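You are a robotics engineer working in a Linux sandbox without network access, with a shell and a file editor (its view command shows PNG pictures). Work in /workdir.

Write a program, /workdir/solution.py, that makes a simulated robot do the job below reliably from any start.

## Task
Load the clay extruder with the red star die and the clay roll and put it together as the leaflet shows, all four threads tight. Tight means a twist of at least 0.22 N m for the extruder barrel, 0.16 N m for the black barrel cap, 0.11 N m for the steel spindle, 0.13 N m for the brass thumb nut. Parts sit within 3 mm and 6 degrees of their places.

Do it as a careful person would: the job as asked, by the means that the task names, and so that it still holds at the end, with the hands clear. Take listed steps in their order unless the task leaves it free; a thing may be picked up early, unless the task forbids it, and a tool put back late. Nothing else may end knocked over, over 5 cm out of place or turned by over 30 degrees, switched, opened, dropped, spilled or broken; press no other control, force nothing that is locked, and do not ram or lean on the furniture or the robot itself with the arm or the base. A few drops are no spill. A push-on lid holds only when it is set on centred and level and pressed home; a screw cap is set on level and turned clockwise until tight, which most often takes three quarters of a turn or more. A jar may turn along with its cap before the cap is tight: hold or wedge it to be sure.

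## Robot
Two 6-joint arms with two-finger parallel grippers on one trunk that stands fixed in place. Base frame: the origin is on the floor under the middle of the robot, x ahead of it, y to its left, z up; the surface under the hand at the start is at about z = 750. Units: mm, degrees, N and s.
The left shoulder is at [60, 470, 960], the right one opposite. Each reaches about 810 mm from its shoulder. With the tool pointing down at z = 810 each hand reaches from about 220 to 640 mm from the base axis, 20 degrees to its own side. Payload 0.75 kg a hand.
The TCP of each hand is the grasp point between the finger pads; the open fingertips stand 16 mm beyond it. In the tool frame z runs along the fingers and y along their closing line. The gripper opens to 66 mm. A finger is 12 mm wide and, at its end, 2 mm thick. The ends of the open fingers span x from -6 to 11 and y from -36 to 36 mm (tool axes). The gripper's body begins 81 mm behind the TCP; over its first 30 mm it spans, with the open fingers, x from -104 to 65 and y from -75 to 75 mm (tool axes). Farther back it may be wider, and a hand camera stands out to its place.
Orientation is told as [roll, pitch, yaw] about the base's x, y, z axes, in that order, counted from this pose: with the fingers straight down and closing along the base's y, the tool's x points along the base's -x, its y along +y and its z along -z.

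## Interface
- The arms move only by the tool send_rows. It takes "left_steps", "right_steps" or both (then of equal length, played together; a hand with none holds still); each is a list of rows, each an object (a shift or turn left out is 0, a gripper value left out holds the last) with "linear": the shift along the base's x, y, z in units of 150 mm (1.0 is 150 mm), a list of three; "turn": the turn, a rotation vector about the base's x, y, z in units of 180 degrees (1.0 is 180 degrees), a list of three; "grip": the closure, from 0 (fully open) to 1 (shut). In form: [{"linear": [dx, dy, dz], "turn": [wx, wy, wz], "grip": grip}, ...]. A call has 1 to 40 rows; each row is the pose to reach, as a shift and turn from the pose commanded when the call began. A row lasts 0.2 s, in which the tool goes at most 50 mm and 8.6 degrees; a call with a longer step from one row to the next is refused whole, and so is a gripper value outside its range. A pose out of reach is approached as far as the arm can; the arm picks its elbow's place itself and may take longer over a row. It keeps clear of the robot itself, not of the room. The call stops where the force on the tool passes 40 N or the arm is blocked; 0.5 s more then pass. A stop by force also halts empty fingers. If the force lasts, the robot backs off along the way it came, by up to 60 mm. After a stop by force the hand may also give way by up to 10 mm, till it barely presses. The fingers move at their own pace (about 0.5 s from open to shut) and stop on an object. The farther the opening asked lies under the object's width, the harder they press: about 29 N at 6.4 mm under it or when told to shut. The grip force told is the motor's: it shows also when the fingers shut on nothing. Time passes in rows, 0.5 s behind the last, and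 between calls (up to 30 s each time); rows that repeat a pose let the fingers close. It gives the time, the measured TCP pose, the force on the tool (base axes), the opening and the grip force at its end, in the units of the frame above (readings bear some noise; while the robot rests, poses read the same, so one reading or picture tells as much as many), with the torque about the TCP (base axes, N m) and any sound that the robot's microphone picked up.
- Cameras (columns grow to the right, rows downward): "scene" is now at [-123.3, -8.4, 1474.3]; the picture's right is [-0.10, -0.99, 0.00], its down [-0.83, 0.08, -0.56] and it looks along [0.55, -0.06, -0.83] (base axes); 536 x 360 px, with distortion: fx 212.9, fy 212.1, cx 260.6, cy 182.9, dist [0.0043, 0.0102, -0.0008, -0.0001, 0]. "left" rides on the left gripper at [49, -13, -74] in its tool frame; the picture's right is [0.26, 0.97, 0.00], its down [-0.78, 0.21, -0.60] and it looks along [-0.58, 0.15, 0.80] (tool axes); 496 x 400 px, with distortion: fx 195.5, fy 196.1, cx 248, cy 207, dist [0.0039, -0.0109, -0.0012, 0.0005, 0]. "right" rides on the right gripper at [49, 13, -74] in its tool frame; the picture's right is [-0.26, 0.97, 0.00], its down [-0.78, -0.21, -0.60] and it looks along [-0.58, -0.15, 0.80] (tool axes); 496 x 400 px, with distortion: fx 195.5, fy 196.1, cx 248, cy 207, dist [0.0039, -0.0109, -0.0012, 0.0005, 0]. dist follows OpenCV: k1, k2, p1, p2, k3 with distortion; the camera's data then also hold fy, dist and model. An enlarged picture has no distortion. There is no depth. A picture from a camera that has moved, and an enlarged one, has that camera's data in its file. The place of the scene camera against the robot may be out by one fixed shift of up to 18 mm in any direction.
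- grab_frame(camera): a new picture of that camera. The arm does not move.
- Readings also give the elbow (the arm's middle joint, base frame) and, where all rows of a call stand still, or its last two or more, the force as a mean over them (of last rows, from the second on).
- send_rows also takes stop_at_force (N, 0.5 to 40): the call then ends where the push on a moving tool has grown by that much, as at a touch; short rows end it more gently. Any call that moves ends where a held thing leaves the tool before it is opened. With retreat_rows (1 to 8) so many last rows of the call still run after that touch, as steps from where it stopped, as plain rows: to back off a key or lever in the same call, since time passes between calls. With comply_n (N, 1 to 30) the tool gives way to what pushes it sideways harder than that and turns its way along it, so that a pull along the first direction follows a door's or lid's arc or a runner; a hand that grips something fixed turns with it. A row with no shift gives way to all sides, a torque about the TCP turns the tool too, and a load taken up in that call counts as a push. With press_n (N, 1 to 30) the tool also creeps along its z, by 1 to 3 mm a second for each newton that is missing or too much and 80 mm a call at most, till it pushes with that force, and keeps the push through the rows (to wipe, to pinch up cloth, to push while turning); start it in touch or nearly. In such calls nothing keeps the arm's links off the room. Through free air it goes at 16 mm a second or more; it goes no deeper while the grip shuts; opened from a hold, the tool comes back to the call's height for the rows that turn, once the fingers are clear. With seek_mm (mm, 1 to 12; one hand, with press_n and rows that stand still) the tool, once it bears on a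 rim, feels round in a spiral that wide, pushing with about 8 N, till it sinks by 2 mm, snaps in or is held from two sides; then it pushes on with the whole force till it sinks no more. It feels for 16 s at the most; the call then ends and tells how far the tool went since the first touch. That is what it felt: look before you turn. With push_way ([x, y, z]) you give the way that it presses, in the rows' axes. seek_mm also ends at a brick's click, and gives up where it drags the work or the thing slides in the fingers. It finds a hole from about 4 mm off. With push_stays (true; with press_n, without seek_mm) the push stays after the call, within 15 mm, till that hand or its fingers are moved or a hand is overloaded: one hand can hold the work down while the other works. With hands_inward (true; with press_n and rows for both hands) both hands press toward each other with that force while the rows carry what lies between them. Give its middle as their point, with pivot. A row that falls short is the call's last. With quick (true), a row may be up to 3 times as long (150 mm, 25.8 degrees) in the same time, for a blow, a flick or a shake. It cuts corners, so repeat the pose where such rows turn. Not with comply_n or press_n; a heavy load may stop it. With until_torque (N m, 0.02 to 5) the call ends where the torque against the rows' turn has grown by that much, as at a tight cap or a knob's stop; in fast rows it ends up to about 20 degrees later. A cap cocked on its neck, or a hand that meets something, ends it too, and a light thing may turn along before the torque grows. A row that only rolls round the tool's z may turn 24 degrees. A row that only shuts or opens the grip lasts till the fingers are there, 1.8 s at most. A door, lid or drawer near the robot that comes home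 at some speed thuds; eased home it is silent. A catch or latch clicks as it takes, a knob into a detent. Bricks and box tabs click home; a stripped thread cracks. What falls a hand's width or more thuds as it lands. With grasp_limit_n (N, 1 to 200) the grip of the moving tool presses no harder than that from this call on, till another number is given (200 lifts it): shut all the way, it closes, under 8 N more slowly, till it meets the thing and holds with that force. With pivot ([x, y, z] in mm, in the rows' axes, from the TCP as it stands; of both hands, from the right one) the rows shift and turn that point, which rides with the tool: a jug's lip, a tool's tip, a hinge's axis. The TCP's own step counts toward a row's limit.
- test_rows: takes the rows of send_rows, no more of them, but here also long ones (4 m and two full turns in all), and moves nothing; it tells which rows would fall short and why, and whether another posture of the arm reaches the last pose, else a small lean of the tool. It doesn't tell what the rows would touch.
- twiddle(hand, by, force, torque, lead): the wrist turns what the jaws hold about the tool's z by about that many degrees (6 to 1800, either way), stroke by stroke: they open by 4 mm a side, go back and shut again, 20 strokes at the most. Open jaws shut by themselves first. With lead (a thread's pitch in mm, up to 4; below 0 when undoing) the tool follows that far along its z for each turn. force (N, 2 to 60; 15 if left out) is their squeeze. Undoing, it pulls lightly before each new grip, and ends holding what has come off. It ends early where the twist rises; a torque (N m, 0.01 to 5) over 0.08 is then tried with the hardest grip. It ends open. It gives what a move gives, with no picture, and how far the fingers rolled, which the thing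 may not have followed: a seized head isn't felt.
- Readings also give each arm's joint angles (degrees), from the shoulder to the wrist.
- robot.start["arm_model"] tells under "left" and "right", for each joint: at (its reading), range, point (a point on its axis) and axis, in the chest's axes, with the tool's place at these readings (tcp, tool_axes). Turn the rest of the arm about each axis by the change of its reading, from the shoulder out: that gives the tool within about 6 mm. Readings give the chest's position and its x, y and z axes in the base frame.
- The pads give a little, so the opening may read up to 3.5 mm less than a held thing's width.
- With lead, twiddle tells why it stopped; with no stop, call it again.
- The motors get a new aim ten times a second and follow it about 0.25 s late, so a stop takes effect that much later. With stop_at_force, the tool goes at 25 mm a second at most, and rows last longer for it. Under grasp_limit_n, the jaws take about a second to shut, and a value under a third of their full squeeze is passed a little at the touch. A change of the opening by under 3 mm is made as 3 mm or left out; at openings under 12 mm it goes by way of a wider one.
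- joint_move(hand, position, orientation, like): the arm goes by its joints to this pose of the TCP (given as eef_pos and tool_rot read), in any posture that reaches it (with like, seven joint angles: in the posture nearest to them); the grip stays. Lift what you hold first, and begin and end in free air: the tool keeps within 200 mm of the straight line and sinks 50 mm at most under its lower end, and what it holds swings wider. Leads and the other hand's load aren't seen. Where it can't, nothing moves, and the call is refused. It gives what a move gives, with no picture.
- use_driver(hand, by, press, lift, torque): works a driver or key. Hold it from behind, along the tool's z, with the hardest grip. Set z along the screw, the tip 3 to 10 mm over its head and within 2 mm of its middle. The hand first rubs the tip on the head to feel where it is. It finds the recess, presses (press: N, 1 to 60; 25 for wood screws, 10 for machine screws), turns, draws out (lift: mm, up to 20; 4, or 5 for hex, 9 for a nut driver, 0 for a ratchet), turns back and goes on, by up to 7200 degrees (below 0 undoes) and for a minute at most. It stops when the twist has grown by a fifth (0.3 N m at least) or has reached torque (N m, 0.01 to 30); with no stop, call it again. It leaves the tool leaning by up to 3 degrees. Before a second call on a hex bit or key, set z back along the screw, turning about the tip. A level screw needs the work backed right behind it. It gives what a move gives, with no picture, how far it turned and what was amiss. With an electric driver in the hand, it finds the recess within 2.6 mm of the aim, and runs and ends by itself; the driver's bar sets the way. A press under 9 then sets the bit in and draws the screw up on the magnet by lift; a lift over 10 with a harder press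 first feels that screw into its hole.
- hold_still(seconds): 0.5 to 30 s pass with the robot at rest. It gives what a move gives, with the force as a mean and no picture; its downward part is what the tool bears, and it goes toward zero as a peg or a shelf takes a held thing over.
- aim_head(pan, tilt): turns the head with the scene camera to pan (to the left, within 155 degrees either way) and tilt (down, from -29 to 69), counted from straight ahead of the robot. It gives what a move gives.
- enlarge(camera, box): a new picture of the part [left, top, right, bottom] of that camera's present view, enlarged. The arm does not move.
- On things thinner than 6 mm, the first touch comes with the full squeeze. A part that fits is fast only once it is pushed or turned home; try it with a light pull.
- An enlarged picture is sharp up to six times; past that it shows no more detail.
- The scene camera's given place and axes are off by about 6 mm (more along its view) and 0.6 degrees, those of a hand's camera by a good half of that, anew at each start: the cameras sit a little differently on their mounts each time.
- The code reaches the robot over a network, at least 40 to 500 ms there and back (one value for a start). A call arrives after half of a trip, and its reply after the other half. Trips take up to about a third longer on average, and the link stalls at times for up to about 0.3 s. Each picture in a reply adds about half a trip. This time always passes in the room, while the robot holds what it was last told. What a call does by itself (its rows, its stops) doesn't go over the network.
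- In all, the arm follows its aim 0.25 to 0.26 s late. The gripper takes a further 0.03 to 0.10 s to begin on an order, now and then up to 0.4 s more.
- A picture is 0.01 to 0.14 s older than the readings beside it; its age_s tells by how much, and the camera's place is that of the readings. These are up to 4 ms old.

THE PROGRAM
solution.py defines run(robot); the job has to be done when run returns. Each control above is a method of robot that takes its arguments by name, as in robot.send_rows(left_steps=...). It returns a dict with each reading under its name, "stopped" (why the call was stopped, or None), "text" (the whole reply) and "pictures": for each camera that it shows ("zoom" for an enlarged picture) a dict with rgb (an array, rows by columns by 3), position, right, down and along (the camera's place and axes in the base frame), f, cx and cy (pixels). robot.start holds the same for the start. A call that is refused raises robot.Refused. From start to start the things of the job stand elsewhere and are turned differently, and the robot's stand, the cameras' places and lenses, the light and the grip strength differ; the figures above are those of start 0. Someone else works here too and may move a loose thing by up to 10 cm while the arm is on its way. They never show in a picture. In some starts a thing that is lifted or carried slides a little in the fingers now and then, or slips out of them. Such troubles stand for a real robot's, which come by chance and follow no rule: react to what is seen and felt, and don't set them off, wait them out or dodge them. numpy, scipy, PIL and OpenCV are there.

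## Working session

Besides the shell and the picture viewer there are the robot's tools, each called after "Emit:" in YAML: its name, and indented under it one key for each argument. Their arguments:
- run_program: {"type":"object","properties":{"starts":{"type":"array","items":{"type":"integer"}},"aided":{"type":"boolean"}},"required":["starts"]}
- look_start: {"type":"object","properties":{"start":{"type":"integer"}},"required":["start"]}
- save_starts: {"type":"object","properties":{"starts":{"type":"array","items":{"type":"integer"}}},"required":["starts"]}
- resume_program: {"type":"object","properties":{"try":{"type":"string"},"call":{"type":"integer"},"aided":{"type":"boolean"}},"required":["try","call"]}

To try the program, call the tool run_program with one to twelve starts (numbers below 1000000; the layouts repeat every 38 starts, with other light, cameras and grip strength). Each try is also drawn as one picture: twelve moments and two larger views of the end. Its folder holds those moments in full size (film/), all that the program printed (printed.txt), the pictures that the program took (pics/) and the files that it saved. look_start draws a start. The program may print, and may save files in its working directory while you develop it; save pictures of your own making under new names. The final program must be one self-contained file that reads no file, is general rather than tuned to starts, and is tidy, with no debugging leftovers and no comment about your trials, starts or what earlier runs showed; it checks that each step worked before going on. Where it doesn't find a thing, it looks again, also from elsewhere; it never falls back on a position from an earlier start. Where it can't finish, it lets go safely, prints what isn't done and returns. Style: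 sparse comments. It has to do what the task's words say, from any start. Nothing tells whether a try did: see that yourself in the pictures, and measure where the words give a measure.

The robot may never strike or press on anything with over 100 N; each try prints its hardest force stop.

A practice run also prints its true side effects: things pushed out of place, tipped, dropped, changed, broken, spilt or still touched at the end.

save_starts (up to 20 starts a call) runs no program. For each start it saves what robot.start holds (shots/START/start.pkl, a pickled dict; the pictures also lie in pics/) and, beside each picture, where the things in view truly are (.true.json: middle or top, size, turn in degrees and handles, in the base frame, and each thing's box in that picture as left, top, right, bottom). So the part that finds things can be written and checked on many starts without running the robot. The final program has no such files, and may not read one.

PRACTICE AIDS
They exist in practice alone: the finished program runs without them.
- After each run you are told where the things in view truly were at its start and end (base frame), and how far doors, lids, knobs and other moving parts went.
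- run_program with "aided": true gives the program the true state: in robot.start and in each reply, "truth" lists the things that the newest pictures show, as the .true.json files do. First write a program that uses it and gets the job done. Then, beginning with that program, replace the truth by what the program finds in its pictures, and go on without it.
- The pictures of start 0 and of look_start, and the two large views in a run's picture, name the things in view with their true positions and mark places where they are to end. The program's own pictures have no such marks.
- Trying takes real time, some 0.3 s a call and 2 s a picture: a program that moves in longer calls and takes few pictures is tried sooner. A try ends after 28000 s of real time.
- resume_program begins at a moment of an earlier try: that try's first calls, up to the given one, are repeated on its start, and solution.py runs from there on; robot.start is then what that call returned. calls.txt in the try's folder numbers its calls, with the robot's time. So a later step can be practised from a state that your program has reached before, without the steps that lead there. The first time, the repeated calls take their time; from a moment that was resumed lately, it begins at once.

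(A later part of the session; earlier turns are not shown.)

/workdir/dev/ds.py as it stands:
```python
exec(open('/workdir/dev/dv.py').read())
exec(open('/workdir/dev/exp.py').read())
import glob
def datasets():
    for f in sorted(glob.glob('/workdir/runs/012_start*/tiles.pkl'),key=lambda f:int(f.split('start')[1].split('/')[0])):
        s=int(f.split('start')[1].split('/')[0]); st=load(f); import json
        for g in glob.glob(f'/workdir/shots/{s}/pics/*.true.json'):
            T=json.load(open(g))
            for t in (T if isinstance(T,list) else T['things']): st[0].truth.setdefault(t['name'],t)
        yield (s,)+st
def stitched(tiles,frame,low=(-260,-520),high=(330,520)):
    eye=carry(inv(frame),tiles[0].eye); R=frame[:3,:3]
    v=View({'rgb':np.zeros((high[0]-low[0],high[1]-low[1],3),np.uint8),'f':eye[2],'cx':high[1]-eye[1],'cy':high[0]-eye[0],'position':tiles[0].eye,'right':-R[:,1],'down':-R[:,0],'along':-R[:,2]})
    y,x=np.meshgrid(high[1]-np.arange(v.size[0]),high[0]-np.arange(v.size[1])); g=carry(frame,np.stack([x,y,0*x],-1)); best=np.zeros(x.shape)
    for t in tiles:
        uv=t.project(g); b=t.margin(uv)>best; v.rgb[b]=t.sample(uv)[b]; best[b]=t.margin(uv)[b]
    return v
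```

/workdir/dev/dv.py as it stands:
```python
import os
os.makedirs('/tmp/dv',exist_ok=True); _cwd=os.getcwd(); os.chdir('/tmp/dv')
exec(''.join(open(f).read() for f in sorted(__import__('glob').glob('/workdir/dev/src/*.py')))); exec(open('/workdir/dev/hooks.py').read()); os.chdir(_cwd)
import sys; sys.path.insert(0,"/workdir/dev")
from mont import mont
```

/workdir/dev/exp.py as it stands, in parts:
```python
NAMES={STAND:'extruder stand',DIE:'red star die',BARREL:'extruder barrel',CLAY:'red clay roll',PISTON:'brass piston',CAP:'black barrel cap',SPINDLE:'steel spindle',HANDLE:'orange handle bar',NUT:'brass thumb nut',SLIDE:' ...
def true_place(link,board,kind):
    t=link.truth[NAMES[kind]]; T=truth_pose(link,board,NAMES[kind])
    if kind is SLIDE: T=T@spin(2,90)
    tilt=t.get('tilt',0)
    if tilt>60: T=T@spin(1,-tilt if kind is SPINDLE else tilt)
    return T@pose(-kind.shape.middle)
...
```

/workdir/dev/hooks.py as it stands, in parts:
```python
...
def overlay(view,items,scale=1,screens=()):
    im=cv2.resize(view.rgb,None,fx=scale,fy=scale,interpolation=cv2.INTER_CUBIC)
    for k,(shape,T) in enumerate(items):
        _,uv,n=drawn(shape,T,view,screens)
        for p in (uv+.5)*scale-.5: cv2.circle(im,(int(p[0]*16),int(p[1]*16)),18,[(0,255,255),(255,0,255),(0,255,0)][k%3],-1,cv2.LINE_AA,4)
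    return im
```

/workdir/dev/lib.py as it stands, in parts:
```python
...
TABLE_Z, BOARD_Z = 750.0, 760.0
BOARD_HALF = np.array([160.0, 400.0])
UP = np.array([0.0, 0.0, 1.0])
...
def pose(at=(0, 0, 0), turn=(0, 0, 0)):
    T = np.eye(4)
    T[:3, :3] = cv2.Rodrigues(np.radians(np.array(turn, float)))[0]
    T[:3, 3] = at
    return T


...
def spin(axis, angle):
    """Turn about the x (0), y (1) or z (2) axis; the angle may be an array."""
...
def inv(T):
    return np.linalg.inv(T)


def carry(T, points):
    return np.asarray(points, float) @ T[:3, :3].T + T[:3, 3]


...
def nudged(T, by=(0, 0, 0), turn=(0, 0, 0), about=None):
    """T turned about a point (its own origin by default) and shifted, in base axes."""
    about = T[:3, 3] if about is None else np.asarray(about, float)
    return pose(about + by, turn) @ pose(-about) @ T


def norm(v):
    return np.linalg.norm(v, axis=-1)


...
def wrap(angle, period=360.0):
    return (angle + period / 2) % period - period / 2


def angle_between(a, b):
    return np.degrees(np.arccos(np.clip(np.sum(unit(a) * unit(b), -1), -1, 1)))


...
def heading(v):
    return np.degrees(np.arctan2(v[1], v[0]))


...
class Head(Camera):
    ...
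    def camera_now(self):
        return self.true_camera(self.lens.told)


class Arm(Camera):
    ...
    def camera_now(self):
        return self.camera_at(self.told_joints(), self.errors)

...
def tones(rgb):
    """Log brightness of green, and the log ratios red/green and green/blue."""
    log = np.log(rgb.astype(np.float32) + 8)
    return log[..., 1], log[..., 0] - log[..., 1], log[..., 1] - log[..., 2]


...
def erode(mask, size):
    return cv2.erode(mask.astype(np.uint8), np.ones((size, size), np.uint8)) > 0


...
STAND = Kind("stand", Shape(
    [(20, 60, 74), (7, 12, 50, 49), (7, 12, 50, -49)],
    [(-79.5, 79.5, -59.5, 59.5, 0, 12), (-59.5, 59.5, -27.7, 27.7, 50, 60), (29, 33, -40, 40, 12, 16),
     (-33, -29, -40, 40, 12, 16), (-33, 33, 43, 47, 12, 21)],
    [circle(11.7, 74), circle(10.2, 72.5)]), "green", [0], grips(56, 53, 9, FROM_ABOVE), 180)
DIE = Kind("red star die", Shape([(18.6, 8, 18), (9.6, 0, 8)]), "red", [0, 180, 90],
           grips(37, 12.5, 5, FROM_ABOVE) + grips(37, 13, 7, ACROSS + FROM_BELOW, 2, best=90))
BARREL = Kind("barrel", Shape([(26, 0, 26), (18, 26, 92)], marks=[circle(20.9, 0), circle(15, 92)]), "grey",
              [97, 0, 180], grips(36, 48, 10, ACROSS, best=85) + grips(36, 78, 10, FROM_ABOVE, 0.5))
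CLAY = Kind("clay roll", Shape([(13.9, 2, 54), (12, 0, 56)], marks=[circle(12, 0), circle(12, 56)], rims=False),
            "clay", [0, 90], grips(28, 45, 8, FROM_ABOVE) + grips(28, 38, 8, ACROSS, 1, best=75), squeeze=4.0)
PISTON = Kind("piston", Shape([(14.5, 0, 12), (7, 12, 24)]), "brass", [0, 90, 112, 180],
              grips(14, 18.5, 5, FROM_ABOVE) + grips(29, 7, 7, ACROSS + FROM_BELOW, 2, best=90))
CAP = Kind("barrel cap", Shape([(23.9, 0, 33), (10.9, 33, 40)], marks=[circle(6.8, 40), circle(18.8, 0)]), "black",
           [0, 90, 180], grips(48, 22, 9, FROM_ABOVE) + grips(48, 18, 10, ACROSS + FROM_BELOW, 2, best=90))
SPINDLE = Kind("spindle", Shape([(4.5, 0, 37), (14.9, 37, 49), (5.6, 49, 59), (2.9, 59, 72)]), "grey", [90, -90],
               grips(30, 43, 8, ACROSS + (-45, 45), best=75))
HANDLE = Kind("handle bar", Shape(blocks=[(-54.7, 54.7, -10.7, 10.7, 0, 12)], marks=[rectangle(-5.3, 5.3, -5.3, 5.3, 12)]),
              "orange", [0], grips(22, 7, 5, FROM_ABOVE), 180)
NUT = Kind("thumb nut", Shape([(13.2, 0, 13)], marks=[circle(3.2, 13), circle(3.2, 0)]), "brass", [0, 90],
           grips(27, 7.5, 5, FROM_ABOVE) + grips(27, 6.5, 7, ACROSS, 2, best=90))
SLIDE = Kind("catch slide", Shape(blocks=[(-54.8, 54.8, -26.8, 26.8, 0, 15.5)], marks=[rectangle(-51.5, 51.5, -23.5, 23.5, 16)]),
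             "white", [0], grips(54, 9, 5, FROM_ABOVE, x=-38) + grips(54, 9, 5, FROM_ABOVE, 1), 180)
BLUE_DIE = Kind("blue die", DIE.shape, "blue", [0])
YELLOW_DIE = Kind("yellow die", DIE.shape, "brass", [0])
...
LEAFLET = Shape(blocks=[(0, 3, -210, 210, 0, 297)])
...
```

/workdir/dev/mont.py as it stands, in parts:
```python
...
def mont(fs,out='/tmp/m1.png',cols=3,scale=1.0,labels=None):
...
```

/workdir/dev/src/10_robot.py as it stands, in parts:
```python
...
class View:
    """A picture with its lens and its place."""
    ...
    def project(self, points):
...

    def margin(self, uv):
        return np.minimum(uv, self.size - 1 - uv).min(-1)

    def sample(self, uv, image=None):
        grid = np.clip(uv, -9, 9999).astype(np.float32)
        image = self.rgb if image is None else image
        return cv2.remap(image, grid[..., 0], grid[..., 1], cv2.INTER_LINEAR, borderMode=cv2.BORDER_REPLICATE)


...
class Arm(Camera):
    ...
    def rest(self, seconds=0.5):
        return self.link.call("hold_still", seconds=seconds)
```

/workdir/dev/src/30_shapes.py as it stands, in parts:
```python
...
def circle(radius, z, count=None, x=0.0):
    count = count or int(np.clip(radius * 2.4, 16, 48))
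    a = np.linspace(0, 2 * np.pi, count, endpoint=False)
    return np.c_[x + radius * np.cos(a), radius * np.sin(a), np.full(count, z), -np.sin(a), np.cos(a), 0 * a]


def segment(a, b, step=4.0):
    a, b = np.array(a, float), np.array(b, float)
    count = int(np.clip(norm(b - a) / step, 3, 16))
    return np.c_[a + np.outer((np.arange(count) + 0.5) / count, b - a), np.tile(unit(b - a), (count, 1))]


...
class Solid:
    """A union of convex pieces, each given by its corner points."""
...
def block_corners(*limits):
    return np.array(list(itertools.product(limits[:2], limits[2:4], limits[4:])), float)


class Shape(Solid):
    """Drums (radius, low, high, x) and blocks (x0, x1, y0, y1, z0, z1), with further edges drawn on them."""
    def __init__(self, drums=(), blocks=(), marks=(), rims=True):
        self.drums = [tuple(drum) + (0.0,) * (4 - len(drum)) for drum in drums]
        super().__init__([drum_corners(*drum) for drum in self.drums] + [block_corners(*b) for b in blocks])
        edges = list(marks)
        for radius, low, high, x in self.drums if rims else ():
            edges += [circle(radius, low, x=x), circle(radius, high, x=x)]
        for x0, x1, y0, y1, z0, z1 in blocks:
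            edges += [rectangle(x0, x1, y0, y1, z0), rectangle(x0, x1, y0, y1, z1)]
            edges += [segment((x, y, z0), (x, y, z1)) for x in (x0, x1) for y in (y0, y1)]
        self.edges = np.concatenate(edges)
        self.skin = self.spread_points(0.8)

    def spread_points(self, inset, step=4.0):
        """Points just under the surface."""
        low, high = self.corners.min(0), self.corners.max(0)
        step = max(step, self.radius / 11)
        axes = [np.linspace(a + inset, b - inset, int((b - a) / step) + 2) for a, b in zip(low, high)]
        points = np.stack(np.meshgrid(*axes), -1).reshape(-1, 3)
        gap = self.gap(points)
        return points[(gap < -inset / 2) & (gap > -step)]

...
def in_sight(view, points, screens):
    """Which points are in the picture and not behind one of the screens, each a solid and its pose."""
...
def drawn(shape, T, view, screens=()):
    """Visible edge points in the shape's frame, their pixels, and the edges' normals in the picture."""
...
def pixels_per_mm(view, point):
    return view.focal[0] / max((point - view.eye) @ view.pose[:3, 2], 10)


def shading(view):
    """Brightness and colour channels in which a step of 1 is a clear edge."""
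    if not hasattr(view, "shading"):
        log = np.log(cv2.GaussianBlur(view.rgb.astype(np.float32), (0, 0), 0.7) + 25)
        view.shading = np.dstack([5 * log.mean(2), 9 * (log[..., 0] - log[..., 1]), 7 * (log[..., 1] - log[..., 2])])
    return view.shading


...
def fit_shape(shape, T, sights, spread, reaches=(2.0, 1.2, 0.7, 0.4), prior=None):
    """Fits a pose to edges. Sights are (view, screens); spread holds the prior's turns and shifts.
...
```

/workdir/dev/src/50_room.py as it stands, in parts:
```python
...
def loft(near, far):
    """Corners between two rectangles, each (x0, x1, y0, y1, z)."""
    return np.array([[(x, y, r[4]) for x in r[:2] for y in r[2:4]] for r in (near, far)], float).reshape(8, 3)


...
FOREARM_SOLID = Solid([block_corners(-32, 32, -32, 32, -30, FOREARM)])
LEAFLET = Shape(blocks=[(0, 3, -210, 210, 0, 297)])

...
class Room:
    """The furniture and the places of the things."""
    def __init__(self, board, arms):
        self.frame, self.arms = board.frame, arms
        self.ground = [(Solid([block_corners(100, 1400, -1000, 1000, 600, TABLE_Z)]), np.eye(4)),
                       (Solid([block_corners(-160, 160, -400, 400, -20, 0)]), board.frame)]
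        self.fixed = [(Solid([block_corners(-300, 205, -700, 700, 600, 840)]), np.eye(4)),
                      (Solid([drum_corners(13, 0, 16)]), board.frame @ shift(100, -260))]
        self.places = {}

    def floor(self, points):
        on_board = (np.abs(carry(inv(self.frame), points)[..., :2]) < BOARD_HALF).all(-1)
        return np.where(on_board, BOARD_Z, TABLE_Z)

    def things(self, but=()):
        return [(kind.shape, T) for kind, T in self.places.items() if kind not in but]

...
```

View /tmp/m1.png

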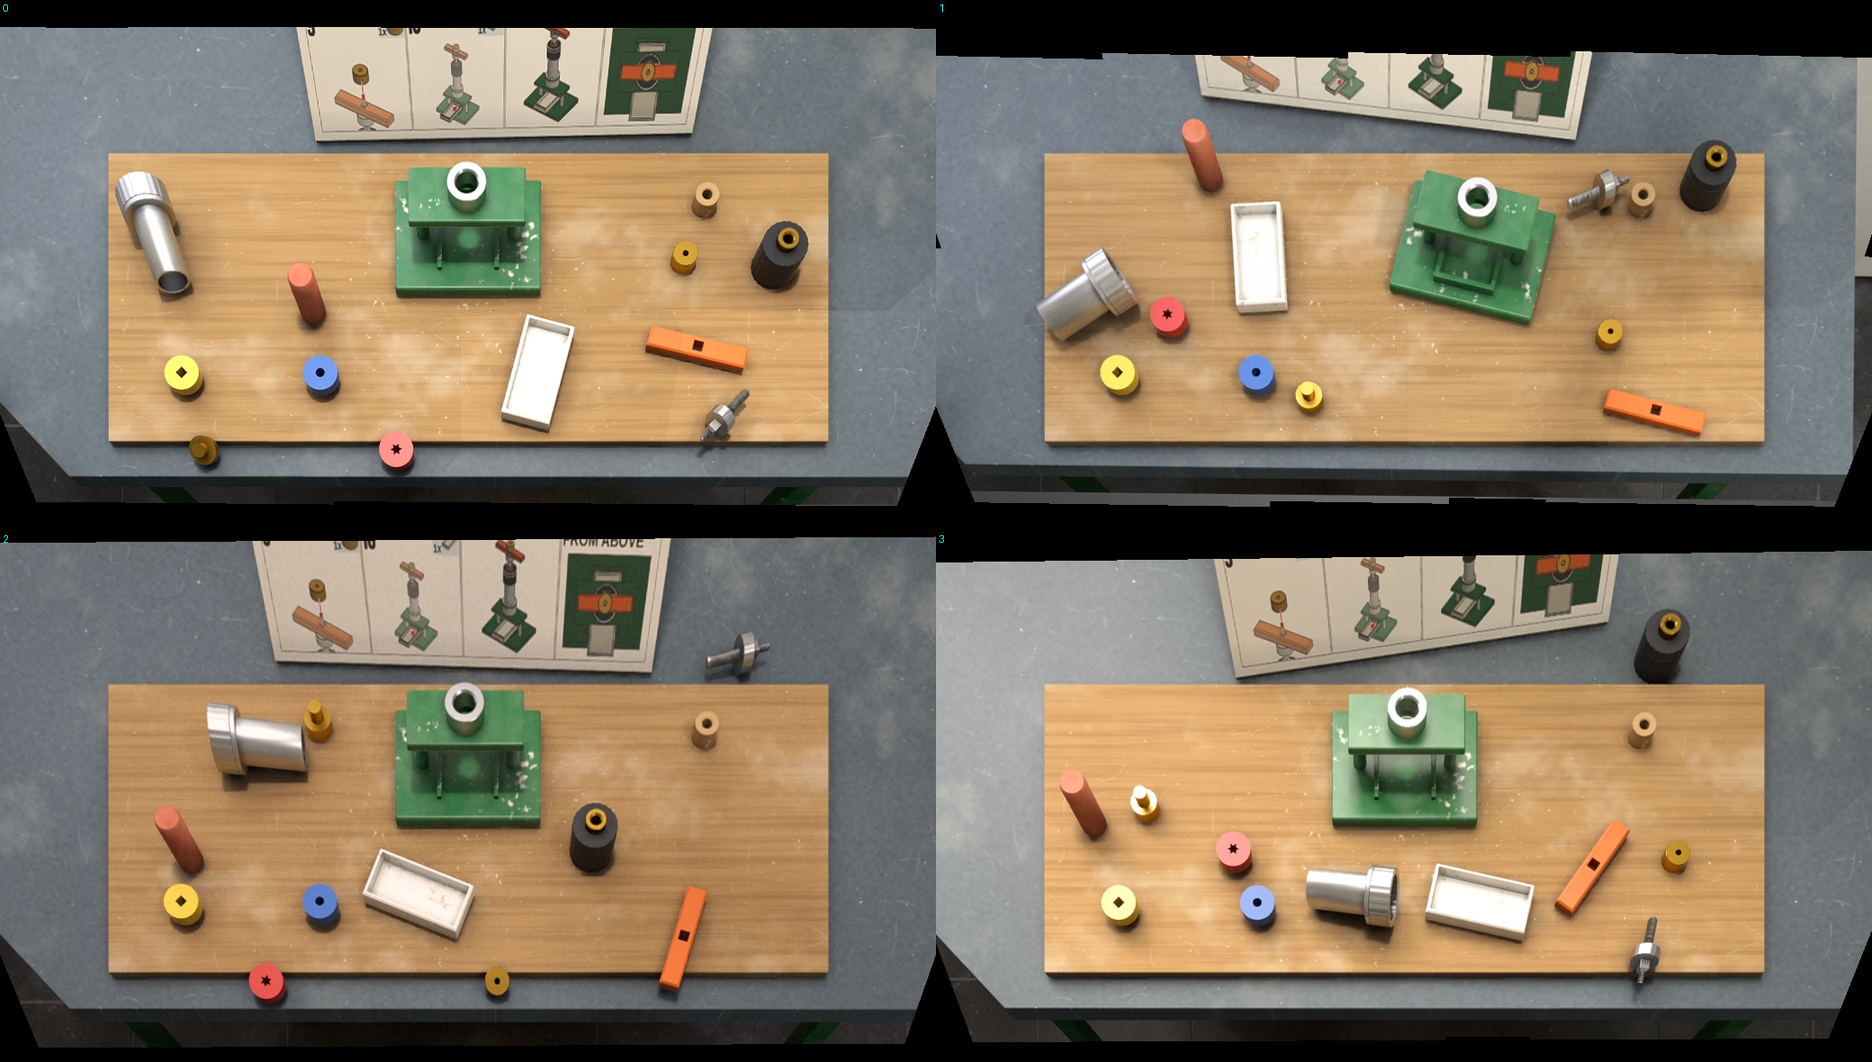

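```bash
cd /workdir/dev; cat >> src/30_shapes.py <<'E'


def pooled(field, stride, pad):
    size = (stride + 1) | 1
    field = cv2.GaussianBlur(cv2.dilate(field, np.ones((size, size), np.uint8)), (0, 0), 0.4 * stride)
    return np.pad(field[::stride, ::stride], pad)


def edge_fields(view):
    """Edge strength in eight directions."""
    if not hasattr(view, "fields"):
        sharp = 0.6 * (shading(view) - 0.7 * cv2.GaussianBlur(shading(view), (0, 0), 3.5))
        gx, gy = cv2.Sobel(sharp, -1, 1, 0), cv2.Sobel(sharp, -1, 0, 1)
        xx, xy, yy = ((a * b).sum(2) for a, b in ((gx, gx), (gx, gy), (gy, gy)))
        step, angle = np.sqrt(xx + yy), np.arctan2(2 * xy, xx - yy)
        strength = step ** 2 / (step ** 2 + 0.16) * (step > 0.75 * cv2.dilate(step, np.ones((5, 5), np.uint8)))
        view.fields = [(strength * np.maximum(np.cos(angle - k * np.pi / 4), 0) ** 3).astype(np.float32)
                       for k in range(8)]
    return view.fields


def search(shape, poses, view, screens, span, step, paint=None, across=UP):
    """Slides each pose's outline over the picture. Gives (score, pose moved square to `across`), best first."""
    scale = pixels_per_mm(view, carry(poses[0], shape.middle))
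    stride = max(int(round(step * scale)), 1)
    cells = int(span * scale / stride) + 1
    fields = [pooled(field, stride, cells + 1) for field in edge_fields(view)]
    fields = [field - 0.7 * cv2.blur(field, (13, 13)) for field in fields]
    if paint is not None:
        fields.append(np.pad(cv2.blur(paint, (stride, stride))[::stride, ::stride], cells + 1))
    windows = np.lib.stride_tricks.sliding_window_view(np.array(fields), (2 * cells + 1,) * 2, axis=(1, 2))

    def mean(layers, uv):
        column, row = np.round(uv / stride).astype(int).T + 1
        return windows[layers, row, column].mean(0)

    found = []
    for T in poses:
        _, uv, normals = drawn(shape, T, view, screens)
        if len(uv) < 12:
            continue
        score = mean(np.round(np.arctan2(normals[:, 1], normals[:, 0]) * 8 / np.pi).astype(int) % 8, uv)
        if paint is not None:
            skin = carry(T, shape.skin[::len(shape.skin) // 90 + 1])
            score = score + 0.4 * mean(8, np.clip(view.project(skin), 0, view.size - 1))
        moved = (np.array(np.unravel_index(score.argmax(), score.shape))[::-1] - cells) * stride
        middle = carry(T, shape.middle)
        ray = view.ray(view.project(middle) + moved)
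        found.append((score.max(), pose(view.eye + ray * ((middle - view.eye) @ across) / (ray @ across) - middle) @ T))
    return sorted(found, key=lambda pair: -pair[0])
E
python3 - <<'E'
s=open('src/10_robot.py').read()
s=s.replace('''    def margin(self, uv):''','''    def ray(self, uv):
        """The way that a pixel looks, leaving distortion aside."""
        return self.pose[:3, :3] @ np.r_[(uv - self.centre) / self.focal, 1]

    def margin(self, uv):''')
open('src/10_robot.py','w').write(s)
E
cat > src/60_survey.py <<'E'


# ---------------------------------------------------------------- finding the things with the scene camera

def paints(rgb, wood):
    light, red, yellow = (a - b for a, b in zip(tones(cv2.GaussianBlur(rgb, (0, 0), 0.7)), tones(wood)))
    neutral = (yellow < -0.12) & (red > -0.26) & (red < 0.05)
    masks = {"green": (red < -0.4) & (yellow > -0.25),
             "red": (red > 0.1) & (yellow < -0.2),
             "clay": (red > 0.13) & (yellow > -0.22) & (yellow < 0.1),
             "orange": (red > 0.12) & (yellow > 0.06) & (red > 0.6 * yellow),
             "brass": (yellow > 0.18) & (red < 0.6 * yellow) | (red < -0.1) & (red > -0.33) & (yellow > 0) & (light > 0.1),
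             "black": (light < -0.6) & (yellow < -0.05) & (red > -0.27) & (red < 0.05) & (rgb.max(2) > 0),
             "white": neutral & (light > -0.05),
             "grey": neutral & (light > -1.1),
             "blue": yellow < -0.6}
    return {name: mask.astype(np.float32) for name, mask in masks.items()}


def footprint(view, solid, T, grow=0):
    mask = np.zeros(view.size[::-1], np.uint8)
    for piece in solid.pieces:
        uv = np.clip(view.project(carry(T, piece)), -9999, 9999)
        cv2.fillConvexPoly(mask, cv2.convexHull(uv.round().astype(np.int32)), 1)
    return cv2.dilate(mask, np.ones((2 * grow + 1,) * 2, np.uint8)) > 0


def top_view(tiles, frame, low=(-260, -560), high=(340, 560)):
    """The tiles joined into one view straight down, at a pixel a millimetre on the board."""
    eye, axes = carry(inv(frame), tiles[0].eye), frame[:3, :3].T
    view = View({"rgb": np.zeros((high[0] - low[0], high[1] - low[1], 3), np.uint8), "f": eye[2],
                 "cx": high[1] - eye[1], "cy": high[0] - eye[0], "position": tiles[0].eye,
                 "right": -axes[1], "down": -axes[0], "along": -axes[2]})
    y, x = np.meshgrid(high[1] - np.arange(view.size[0]), high[0] - np.arange(view.size[1]))
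    grid, best = carry(frame, np.stack([x, y, 0 * x], -1)), np.zeros(x.shape)
    for tile in tiles:
        uv = tile.project(grid)
        better = tile.margin(uv) > best
        view.rgb[better], best[better] = tile.sample(uv)[better], tile.margin(uv)[better]
    return view


class Survey:
    """Finds things by colour and outline in one view."""

    ORDER = (STAND, SLIDE, HANDLE, BLUE_DIE, YELLOW_DIE, DIE, CLAY, CAP, BARREL, NUT, PISTON, SPINDLE)

    def __init__(self, room, view, wood):
        self.room, self.view = room, view
        self.paints = paints(view.rgb, wood)
        self.screens = []
        for solid, T in room.fixed[1:]:
            self.explain(solid, T)

    def explain(self, solid, T):
        self.screens.append((solid, T))
        covered = footprint(self.view, solid, T, 1)
        for paint in self.paints.values():
            paint[covered] = 0

    def grounded(self, shape, T):
        """Slides the pose along the line of sight till it rests."""
        ray = carry(T, shape.middle) - self.view.eye
        moves = np.outer(np.arange(-40, 80, 0.5), ray / ray[2])
        points = carry(T, np.r_[shape.edges[::2, :3], shape.corners]) + moves[:, None]
        return pose(moves[(points[..., 2] > self.room.floor(points) - 0.3).all(1).argmax()]) @ T

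    def guesses(self, kind, spot, rests):
        upright = [abs(rest[2, 2]) > 0.99 and not kind.period for rest in rests]
        turns = [spin(2, yaw) @ rest for rest, plain in zip(rests, upright)
                 for yaw in ([0] if plain else np.arange(0, 360 if kind is STAND else kind.period or 360, 6))]
        poses = [pose(spot - carry(T, kind.shape.middle)) @ T for T in turns]
        outward = self.room.over_edge(spot, min(kind.shape.radius, 30))
        if outward is not None and kind is not STAND:
            tipped = [T for T in poses if abs(T[2, 2]) > 0.99 and not kind.period]
            poses += [nudged(T, turn=np.cross(UP, outward) * tilt, about=spot) for T in tipped for tilt in (-10, 15, 30, 45)]
        return poses

    def judge(self, kind, T):
        """Refines a guess; gives how well the picture bears it out, and the pose."""
        shape = kind.shape
        tilt = 0.2 if self.room.over_edge(carry(T, shape.middle), shape.radius / 1.5) is None else 8
        T = self.grounded(shape, T)
        T, support = fit_shape(shape, T, [(self.view, self.screens)], (tilt, tilt, 6, 5, 5, 0.3), (4, 2.5, 1.6))
        T = self.grounded(shape, T) if kind is not STAND else T
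        skin = carry(T, shape.skin)
        free = in_sight(self.view, skin, self.screens)
        if free.mean() < 0.25:
            return 0.0, T
        colour = self.view.sample(self.view.project(skin[free])[None], self.paints[kind.colour]).mean()
        body, halo = footprint(self.view, shape, T, 2), footprint(self.view, shape, T, 6)
        spill = self.paints[kind.colour][halo & ~body].mean()
        return support * (0.3 + 0.7 * min(1.3 * colour, 1)) * (1 - spill) * min(free.mean() + 0.4, 1), T

    def spots(self, kind, count):
        size = int(1.3 * kind.shape.radius * pixels_per_mm(self.view, self.room.frame[:3, 3])) | 1
        density = cv2.GaussianBlur(cv2.blur(self.paints[kind.colour], (size, size)), (0, 0), size / 6)
        for _ in range(count):
            _, peak, _, uv = cv2.minMaxLoc(density)
            if peak < 0.04:
                break
            cv2.circle(density, uv, size, 0, -1)
            ray = self.view.ray(np.array(uv))
            yield self.view.eye + ray * (BOARD_Z + kind.rests[0][2, 3] + (kind.rests[0] @ np.r_[kind.shape.middle, 0])[2]
                                         - self.view.eye[2]) / ray[2]

    def find(self, kind, last=None):
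        best = (0.0, None) if last is None else self.judge(kind, last)
        for rests in (kind.rests[:1], kind.rests[1:]):
            for spot in self.spots(kind, 6) if rests and best[0] < 0.72 else ():
                found = search(kind.shape, self.guesses(kind, spot, rests), self.view, (), 10 + kind.shape.radius / 3, 2,
                               self.paints[kind.colour])
                best = max([best] + [self.judge(kind, T) for _, T in found[:6 if kind is STAND else 3]], key=lambda pair: pair[0])
        return best
E
python3 - <<'E'
s=open('src/50_room.py').read()
s=s.replace('''    def things(self''','''    def over_edge(self, point, within):
        """The way off the board, if its edge is that near."""
        local = carry(inv(self.frame), point)[:2]
        beyond = np.abs(local) - BOARD_HALF
        axis = beyond.argmax()
        return np.sign(local[axis]) * self.frame[:3, axis] if abs(beyond[axis]) < within else None

    def things(self''')
open('src/50_room.py','w').write(s)
E
cat > /tmp/a.py <<'E'
exec(open('ds.py').read())
ims=[]
for s,link,head,L,R,board in datasets():
    t0=time.time(); room=Room(board,(L,R)); v=top_view(board.tiles,board.frame); S=Survey(room,v,board.colour); o=[]; items=[]
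    S.explain(Solid([loft((185,370,-250,250,-10),(295,370,-250,250,260))]),board.frame)
    for k in S.ORDER:
        sc,T=S.find(k)
        if T is None: o.append(k.name[:4]+'NONE'); continue
        S.explain(k.shape,T); items.append((k.shape,T))
        P=true_place(link,board,k); d=norm(carry(T,k.shape.middle)-carry(P,k.shape.middle)); a=angle_between(T[:3,2],P[:3,2]); y=wrap(heading(T[:3,0])-heading(P[:3,0]),360 if k is STAND else 180) if k.period else 0
        o.append(f"{k.name.split()[-1][:3]}{sc:.2f}"+(f"[{d:.0f},{a:.0f},{y:.0f}]" if d>3 or a>4 or abs(y)>2 else ''))
    print(s,' '.join(o),round(time.time()-t0))
    if s in(0,7,16,8): ims.append(overlay(v,items))
mont(ims,cols=2,scale=.85)
E
python3 /tmp/a.py
```

```text
0 sta0.92 sli0.72[2,0,3] bar0.88 die0.95 die0.99 die0.99[3,30,0] rol0.97 cap0.79 bar0.91 nut0.99 pis0.85[1,30,0] spi0.92[1,73,0] 6
1 sta0.90 sli0.91 bar0.85 die0.97 die0.99 die0.96[4,37,0] rol0.97 cap0.84 bar0.86 nut0.99 pis0.81 spi0.40[279,88,0] 6
2 sta0.91 sli0.83 bar0.68 die0.95 die0.97 die0.97 rol0.97 cap0.73 bar0.92 nut0.84[2,45,0] pis0.82 spi0.86[2,7,0] 6
3 sta0.90 sli0.88 bar0.95 die0.97 die0.99 die0.97 rol0.93 cap0.36[526,90,0] bar0.83 nut1.00 pis0.85 spi0.45[247,42,0] 7
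4 sta0.93 sli0.31[12,2,1] bar0.77 die0.96 die0.64[130,45,0] die1.00 rol0.87 cap0.81 bar0.61 nut1.00 pis0.48[570,112,0] spi0.75[2,20,0] 6
7 sta0.86 sli0.83 bar0.86 die0.95 die1.00 die0.97 rol0.91 cap0.80 bar0.87 nut0.92 pis0.84 spi0.22[360,48,0] 6
8 sta0.91 sli0.75 bar0.71 die0.97 die0.55[211,0,0] die1.00 rol0.97 cap0.37[718,90,0] bar0.78 nut0.86[1,30,0] pis0.47[496,44,0] spi0.77[1,36,0] 7
9 sta0.88 sli0.78 bar0.68[1,6,0] die0.96 die0.99 die0.97 rol0.97 cap0.48[104,90,0] bar0.74 nut0.82 pis0.83 spi0.33[366,159,0] 7
11 sta0.77 sli0.56 bar0.80[2,0,3] die0.93 die0.99 die1.00 rol0.97 cap0.39[673,0,0] bar0.76 nut1.00 pis0.88 spi0.32[341,113,0] 7
13 sta0.92 sli0.87 bar0.83 die0.96 die0.97 die0.99 rol0.97 cap0.63 bar0.79 nut0.99 pis0.83 spi0.50[255,104,0] 7
16 sta0.86 sli0.84 bar0.96 die0.97 die0.96 die0.89[4,45,0] rol0.99 cap0.47[619,90,0] bar0.90 nut0.93[0,30,0] pis0.86 spi0.41[258,77,0] 7
18 sta0.81 sli0.08[520,1,12] bar0.79[1,0,3] die0.97 die0.47[603,0,0] die1.00 rol0.95 cap0.82 bar0.06[586,11,0] nut0.53[694,90,0] pis0.56 spi0.12[741,98,0] 7
```

View /tmp/m1.png

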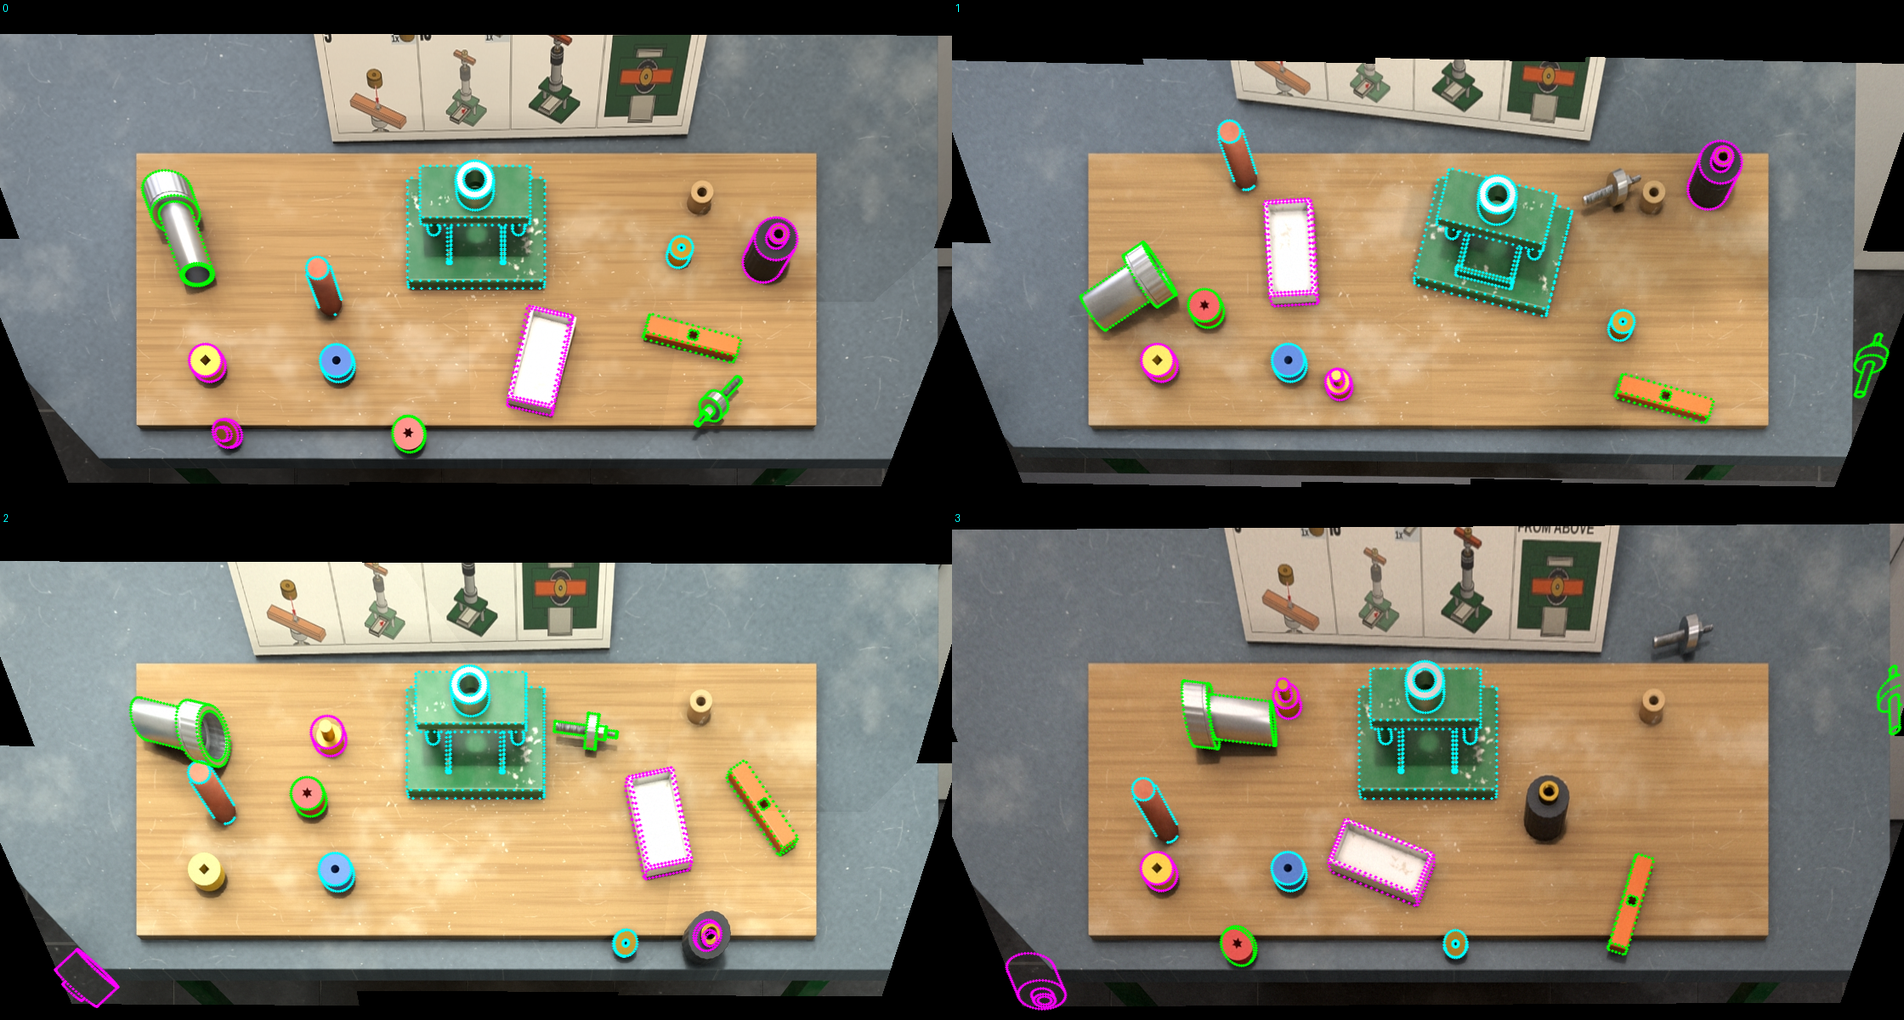

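```bash
cd /workdir/dev; cat > /tmp/a.py <<'E'
exec(open('ds.py').read())
ims=[]
for s,link,head,L,R,board in datasets():
    v=head.lens; v.pose=head.camera_now()
    poses=[board.frame@pose((190,0,-10),(0,0,y))@spin(1,26) for y in range(-10,11,2)]
    f=search(LEAFLET,poses,v,(),90,3); T=f[0][1]
    T,sup=fit_shape(LEAFLET,T,[(v,())],(.3,3,3,10,10,1),(12,8,5)); Q=inv(board.frame)@T
    t=link.truth.get('extruder leaflet',{}); b=link.truth['extruder ware board']
    print(s,round(f[0][0],2),round(sup,2),Q[:3,3],round(angle_between(Q[:3,2],UP),1),round(heading(Q[:3,0]),1),np.array(t.get('centre',0))-b['centre'],t.get('yaw'),t.get('size'))
    if s in (0,7,18): ims.append(overlay(v,[(LEAFLET,T)],3)[100:600,450:1150])
mont(ims,cols=3,scale=.8)
E
python3 /tmp/a.py
```

```text
0 0.44 0.77 [190.33 -37.02 -10.29] 25.8 0.9 [278. -38. 120.] -89.0 [420.0, 193.0, 265.0]
1 0.42 0.77 [194.52  20.05  -9.96] 26.0 -1.7 [284.  16. 120.] -92.0 [420.0, 193.0, 265.0]
2 0.39 0.79 [206.26  30.05  -9.53] 26.3 -1.8 [296.  27. 120.] -92.0 [420.0, 193.0, 265.0]
3 0.46 0.82 [203.23 -23.33 -10.1 ] 26.0 -5.9 [-440. -130. -763.] None None
4 0.43 0.77 [192.42 -38.38  -9.39] 26.5 -3.3 [281. -44. 120.] -94.0 [420.0, 193.0, 265.0]
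7 0.43 0.74 [208.93  16.63  -9.05] 26.8 -6.5 [299.  10. 120.] -96.0 [420.0, 193.0, 265.0]
8 0.45 0.79 [187.35  52.43 -10.76] 25.4 1.6 [274.  55. 120.] -89.0 [420.0, 193.0, 265.0]
9 0.41 0.77 [196.32  18.38  -9.81] 26.1 0.5 [-490.  -80. -763.] None None
11 0.43 0.77 [210.46  43.77  -9.42] 26.5 -5.6 [299.  38. 120.] -95.0 [420.0, 193.0, 265.0]
13 0.43 0.65 [243.27  54.04  -9.42] 26.4 -2.3 [297.  39. 120.] -91.0 [420.0, 193.0, 265.0]
16 0.42 0.81 [237.09  13.84  -9.78] 26.1 -0.5 [-540.  -30. -763.] None None
18 0.52 0.77 [248.78  -3.35 -10.02] 25.8 0.7 [-490.   20. -763.] None None
```

View /tmp/m1.png

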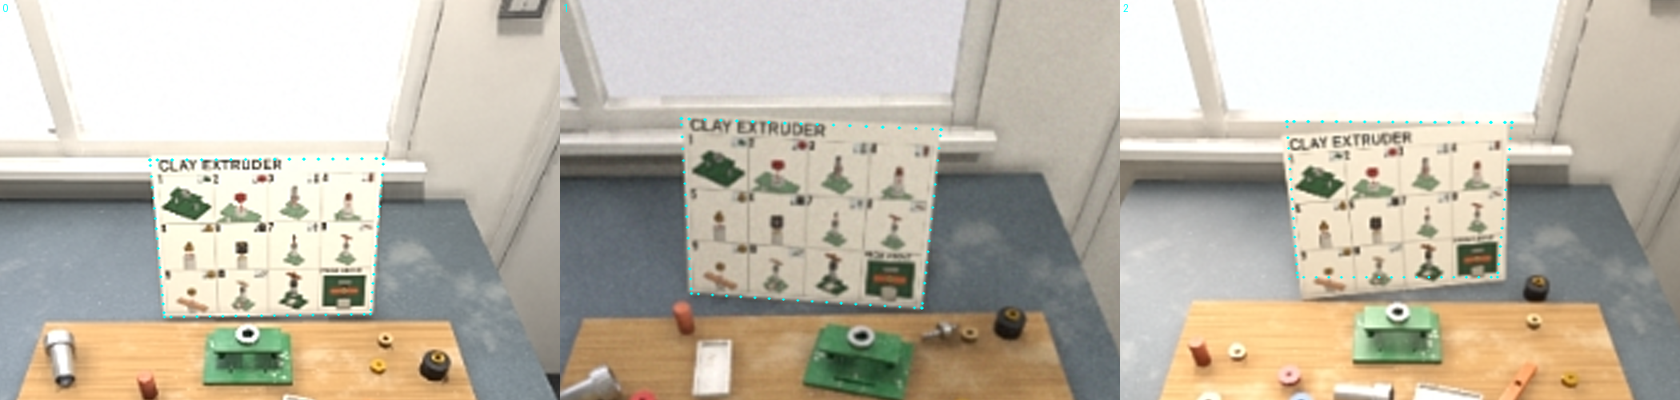

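```bash
cd /workdir/dev; python3 - <<'E'
s=open('src/30_shapes.py').read()
s=s.replace("for x0, x1, y0, y1, z0, z1 in blocks:\n","for x0, x1, y0, y1, z0, z1 in blocks if rims else ():\n")
s=s.replace("step = max(step, self.radius / 11)","step = max(step, self.radius / 11)")
open('src/30_shapes.py','w').write(s)
s=open('src/50_room.py').read()
s=s.replace("LEAFLET = Shape(blocks=[(0, 3, -210, 210, 0, 297)])","""LEAFLET_FOOT = Shape(blocks=[(0, 2, -210, 210, 0, 45)], rims=False, marks=[
    segment((0, -210, 0), (0, 210, 0)), segment((0, -210, 0), (0, -210, 45)), segment((0, 210, 0), (0, 210, 45))])
LEAFLET = Solid([loft((-6, 200, -218, 218, 0), (122, 200, -218, 218, 272))])""")
s=s.replace("""        self.ground = [(Solid([block_corners(100, 1400, -1000, 1000, 600, TABLE_Z)]), np.eye(4)),""","""        self.ground = [(Solid([block_corners(-200, 900, -900, 900, -90, TABLE_Z - BOARD_Z)]), board.frame),""")
open('src/50_room.py','w').write(s)
s=open('src/60_survey.py').read()
s=s.replace('''        self.screens = []
        for solid''','''        self.screens = []
        v, u = np.indices(view.size[::-1])
        rays = np.dstack([(np.dstack([u, v]) - view.centre) / view.focal, np.ones(u.shape)]) @ view.pose[:3, :3].T
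        ground = carry(inv(room.frame), view.eye + rays * (TABLE_Z - view.eye[2]) / np.minimum(rays[..., 2:], -0.01))
        self.open = (erode(view.rgb.max(2) > 0, 9) & (ground[..., 0] > -200) & (ground[..., 0] < 340)
                     & (np.abs(ground[..., 1]) < np.minimum(530, 630 + ground[..., 0])))
        for solid''')
s=s.replace('''        covered = footprint(self.view, solid, T, 1)
        for paint in self.paints.values():
            paint[covered] = 0
''','''        self.open &= ~footprint(self.view, solid, T, 3)
        covered = footprint(self.view, solid, T, 1)
        for paint in self.paints.values():
            paint[covered] = 0

    def find_leaflet(self):
        lean = spin(1, 26)
        poses = [self.room.frame @ pose((225, 0, TABLE_Z - BOARD_Z), (0, 0, yaw)) @ lean for yaw in np.arange(-14, 14.1, 1)]
        found = search(LEAFLET_FOOT, poses, self.view, (), 90, 2, self.paints["paper"])
        place = found[0][1] @ inv(lean)
        self.room.fixed.append((LEAFLET, place))
        self.explain(LEAFLET, place)
''')
s=s.replace('''             "grey": neutral''','''             "paper": (yellow < -0.08) & (red > -0.24) & (light > -0.4),
             "grey": neutral''')
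a=s.index("        size = int(1.3"); b=s.index("        for _ in range(count):")
s=s[:a]+'''        """Middles of clusters of edges, those of the right colour first."""
        size = int(1.4 * kind.shape.radius * pixels_per_mm(self.view, self.room.frame[:3, 3])) | 1
        ways = [cv2.blur(field * (field > 0.3) * self.open, (size, size)) for field in edge_fields(self.view)]
        rounded = sum(ways) - np.abs(sum(way * np.exp(0.25j * np.pi * k) for k, way in enumerate(ways))) / 0.8
        paint = cv2.blur(self.paints[kind.colour] * self.open, (size, size))
        density = cv2.GaussianBlur(np.sqrt(np.maximum(rounded + 0.2 * sum(ways), 0)) * (paint + 0.06), (0, 0), size / 6)
'''+s[b:]
s=s.replace("if peak < 0.04:","if peak < 0.003:")
open('src/60_survey.py','w').write(s)
s=open('/tmp/a.py','w').write('''exec(open('ds.py').read())
ims=[]
for s,link,head,L,R,board in datasets():
    t0=time.time(); room=Room(board,(L,R)); v=top_view(board.tiles,board.frame); S=Survey(room,v,board.colour); o=[]; items=[]
    S.find_leaflet(); Q=inv(board.frame)@room.fixed[-1][1]; o.append(f"L{Q[0,3]:.0f},{Q[1,3]:.0f},{heading(Q[:3,0]):.0f}")
    for k in S.ORDER:
        sc,T=S.find(k)
        if T is None: o.append(k.name[:4]+'NONE'); continue
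        S.explain(k.shape,T); items.append((k.shape,T))
        P=true_place(link,board,k); d=norm(carry(T,k.shape.middle)-carry(P,k.shape.middle)); a=angle_between(T[:3,2],UP)-link.truth[NAMES[k]].get('tilt',0); y=wrap(heading(T[:3,0])-heading(P[:3,0]),360 if k is STAND else 180) if k.period else 0
        o.append(f"{k.name.split()[-1][:3]}{sc:.2f}"+(f"[{d:.0f},{a:.0f},{y:.0f}]" if d>3 or abs(a)>4 or abs(y)>2 else ''))
    print(s,' '.join(o),round(time.time()-t0))
    if s in eval(sys.argv[1]): ims.append(overlay(v,items))
mont(ims,cols=2,scale=.85)
''')
E
cp /tmp/a.py det.py; python3 det.py 4,18
```

```text
0 L199,-36,1 sta0.92 sli0.89 bar0.88 die0.95 die0.99 die0.97[3,24,0] rol0.97 cap0.79 bar0.87 nut0.99 pis0.84 spi0.92 6
1 L205,16,-2 sta0.88 sli0.76 bar0.86 die0.97 die0.99 die0.93[2,-6,0] rol0.97 cap0.84 bar0.86 nut0.99 pis0.81 spi0.73 6
2 L217,26,-2 sta0.91 sli0.83 bar0.68 die0.95 die0.97 die0.97 rol0.97 cap0.72 bar0.93 nut0.84[2,15,0] pis0.82 spi0.86 6
3 L213,-16,-7 sta0.90 sli0.88 bar0.90 die0.97 die0.99 die0.97 rol0.93 cap0.49 bar0.88 nut0.99 pis0.85 spi0.77 7
4 L203,-34,-4 sta0.93 sli0.29[12,2,1] bar0.77 die0.96 die0.60[132,10,0] die1.00 rol0.87 cap0.81 bar0.61 nut1.00 pis0.40[119,79,0] spi0.75 8
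7 L219,14,-7 sta0.86 sli0.78 bar0.85 die0.95 die1.00 die0.97 rol0.94 cap0.80 bar0.86 nut0.95 pis0.82 spi0.74 7
8 L195,49,1 sta0.91 sli0.77 bar0.71 die0.97 die0.52 die1.00 rol0.97 cap0.76 bar0.79 nut0.86 pis0.84 spi0.77 7
9 L207,26,0 sta0.88 sli0.79 bar0.74 die0.96 die0.99 die0.97 rol0.97 cap0.49 bar0.74 nut0.84 pis0.84 spi0.75 7
11 L172,41,-0 sta0.79 sli0.53 bar0.79[2,0,2] die0.95 die0.99 die1.00 rol0.97 cap0.78 bar0.72 nut1.00 pis0.85 spi0.72 7
13 L207,34,-1 sta0.92 sli0.87 bar0.81 die0.96 die0.97 die0.99 rol0.97 cap0.63 bar0.78 nut0.99 pis0.83 spi0.89 7
16 L203,2,-2 sta0.86 sli0.85 bar0.87 die0.97 die0.96 die0.83[2,-5,0] rol0.99 cap0.74 bar0.89 nut0.93[0,4,0] pis0.86 spi0.92 6
18 L221,-16,9 sta0.81 sli0.83 bar0.76[0,0,4] die0.97 die0.47[603,0,0] die1.00 rol0.95 cap0.82 bar0.83 nut0.48[584,90,0] pis0.37[130,180,0] spi0.79 7
```

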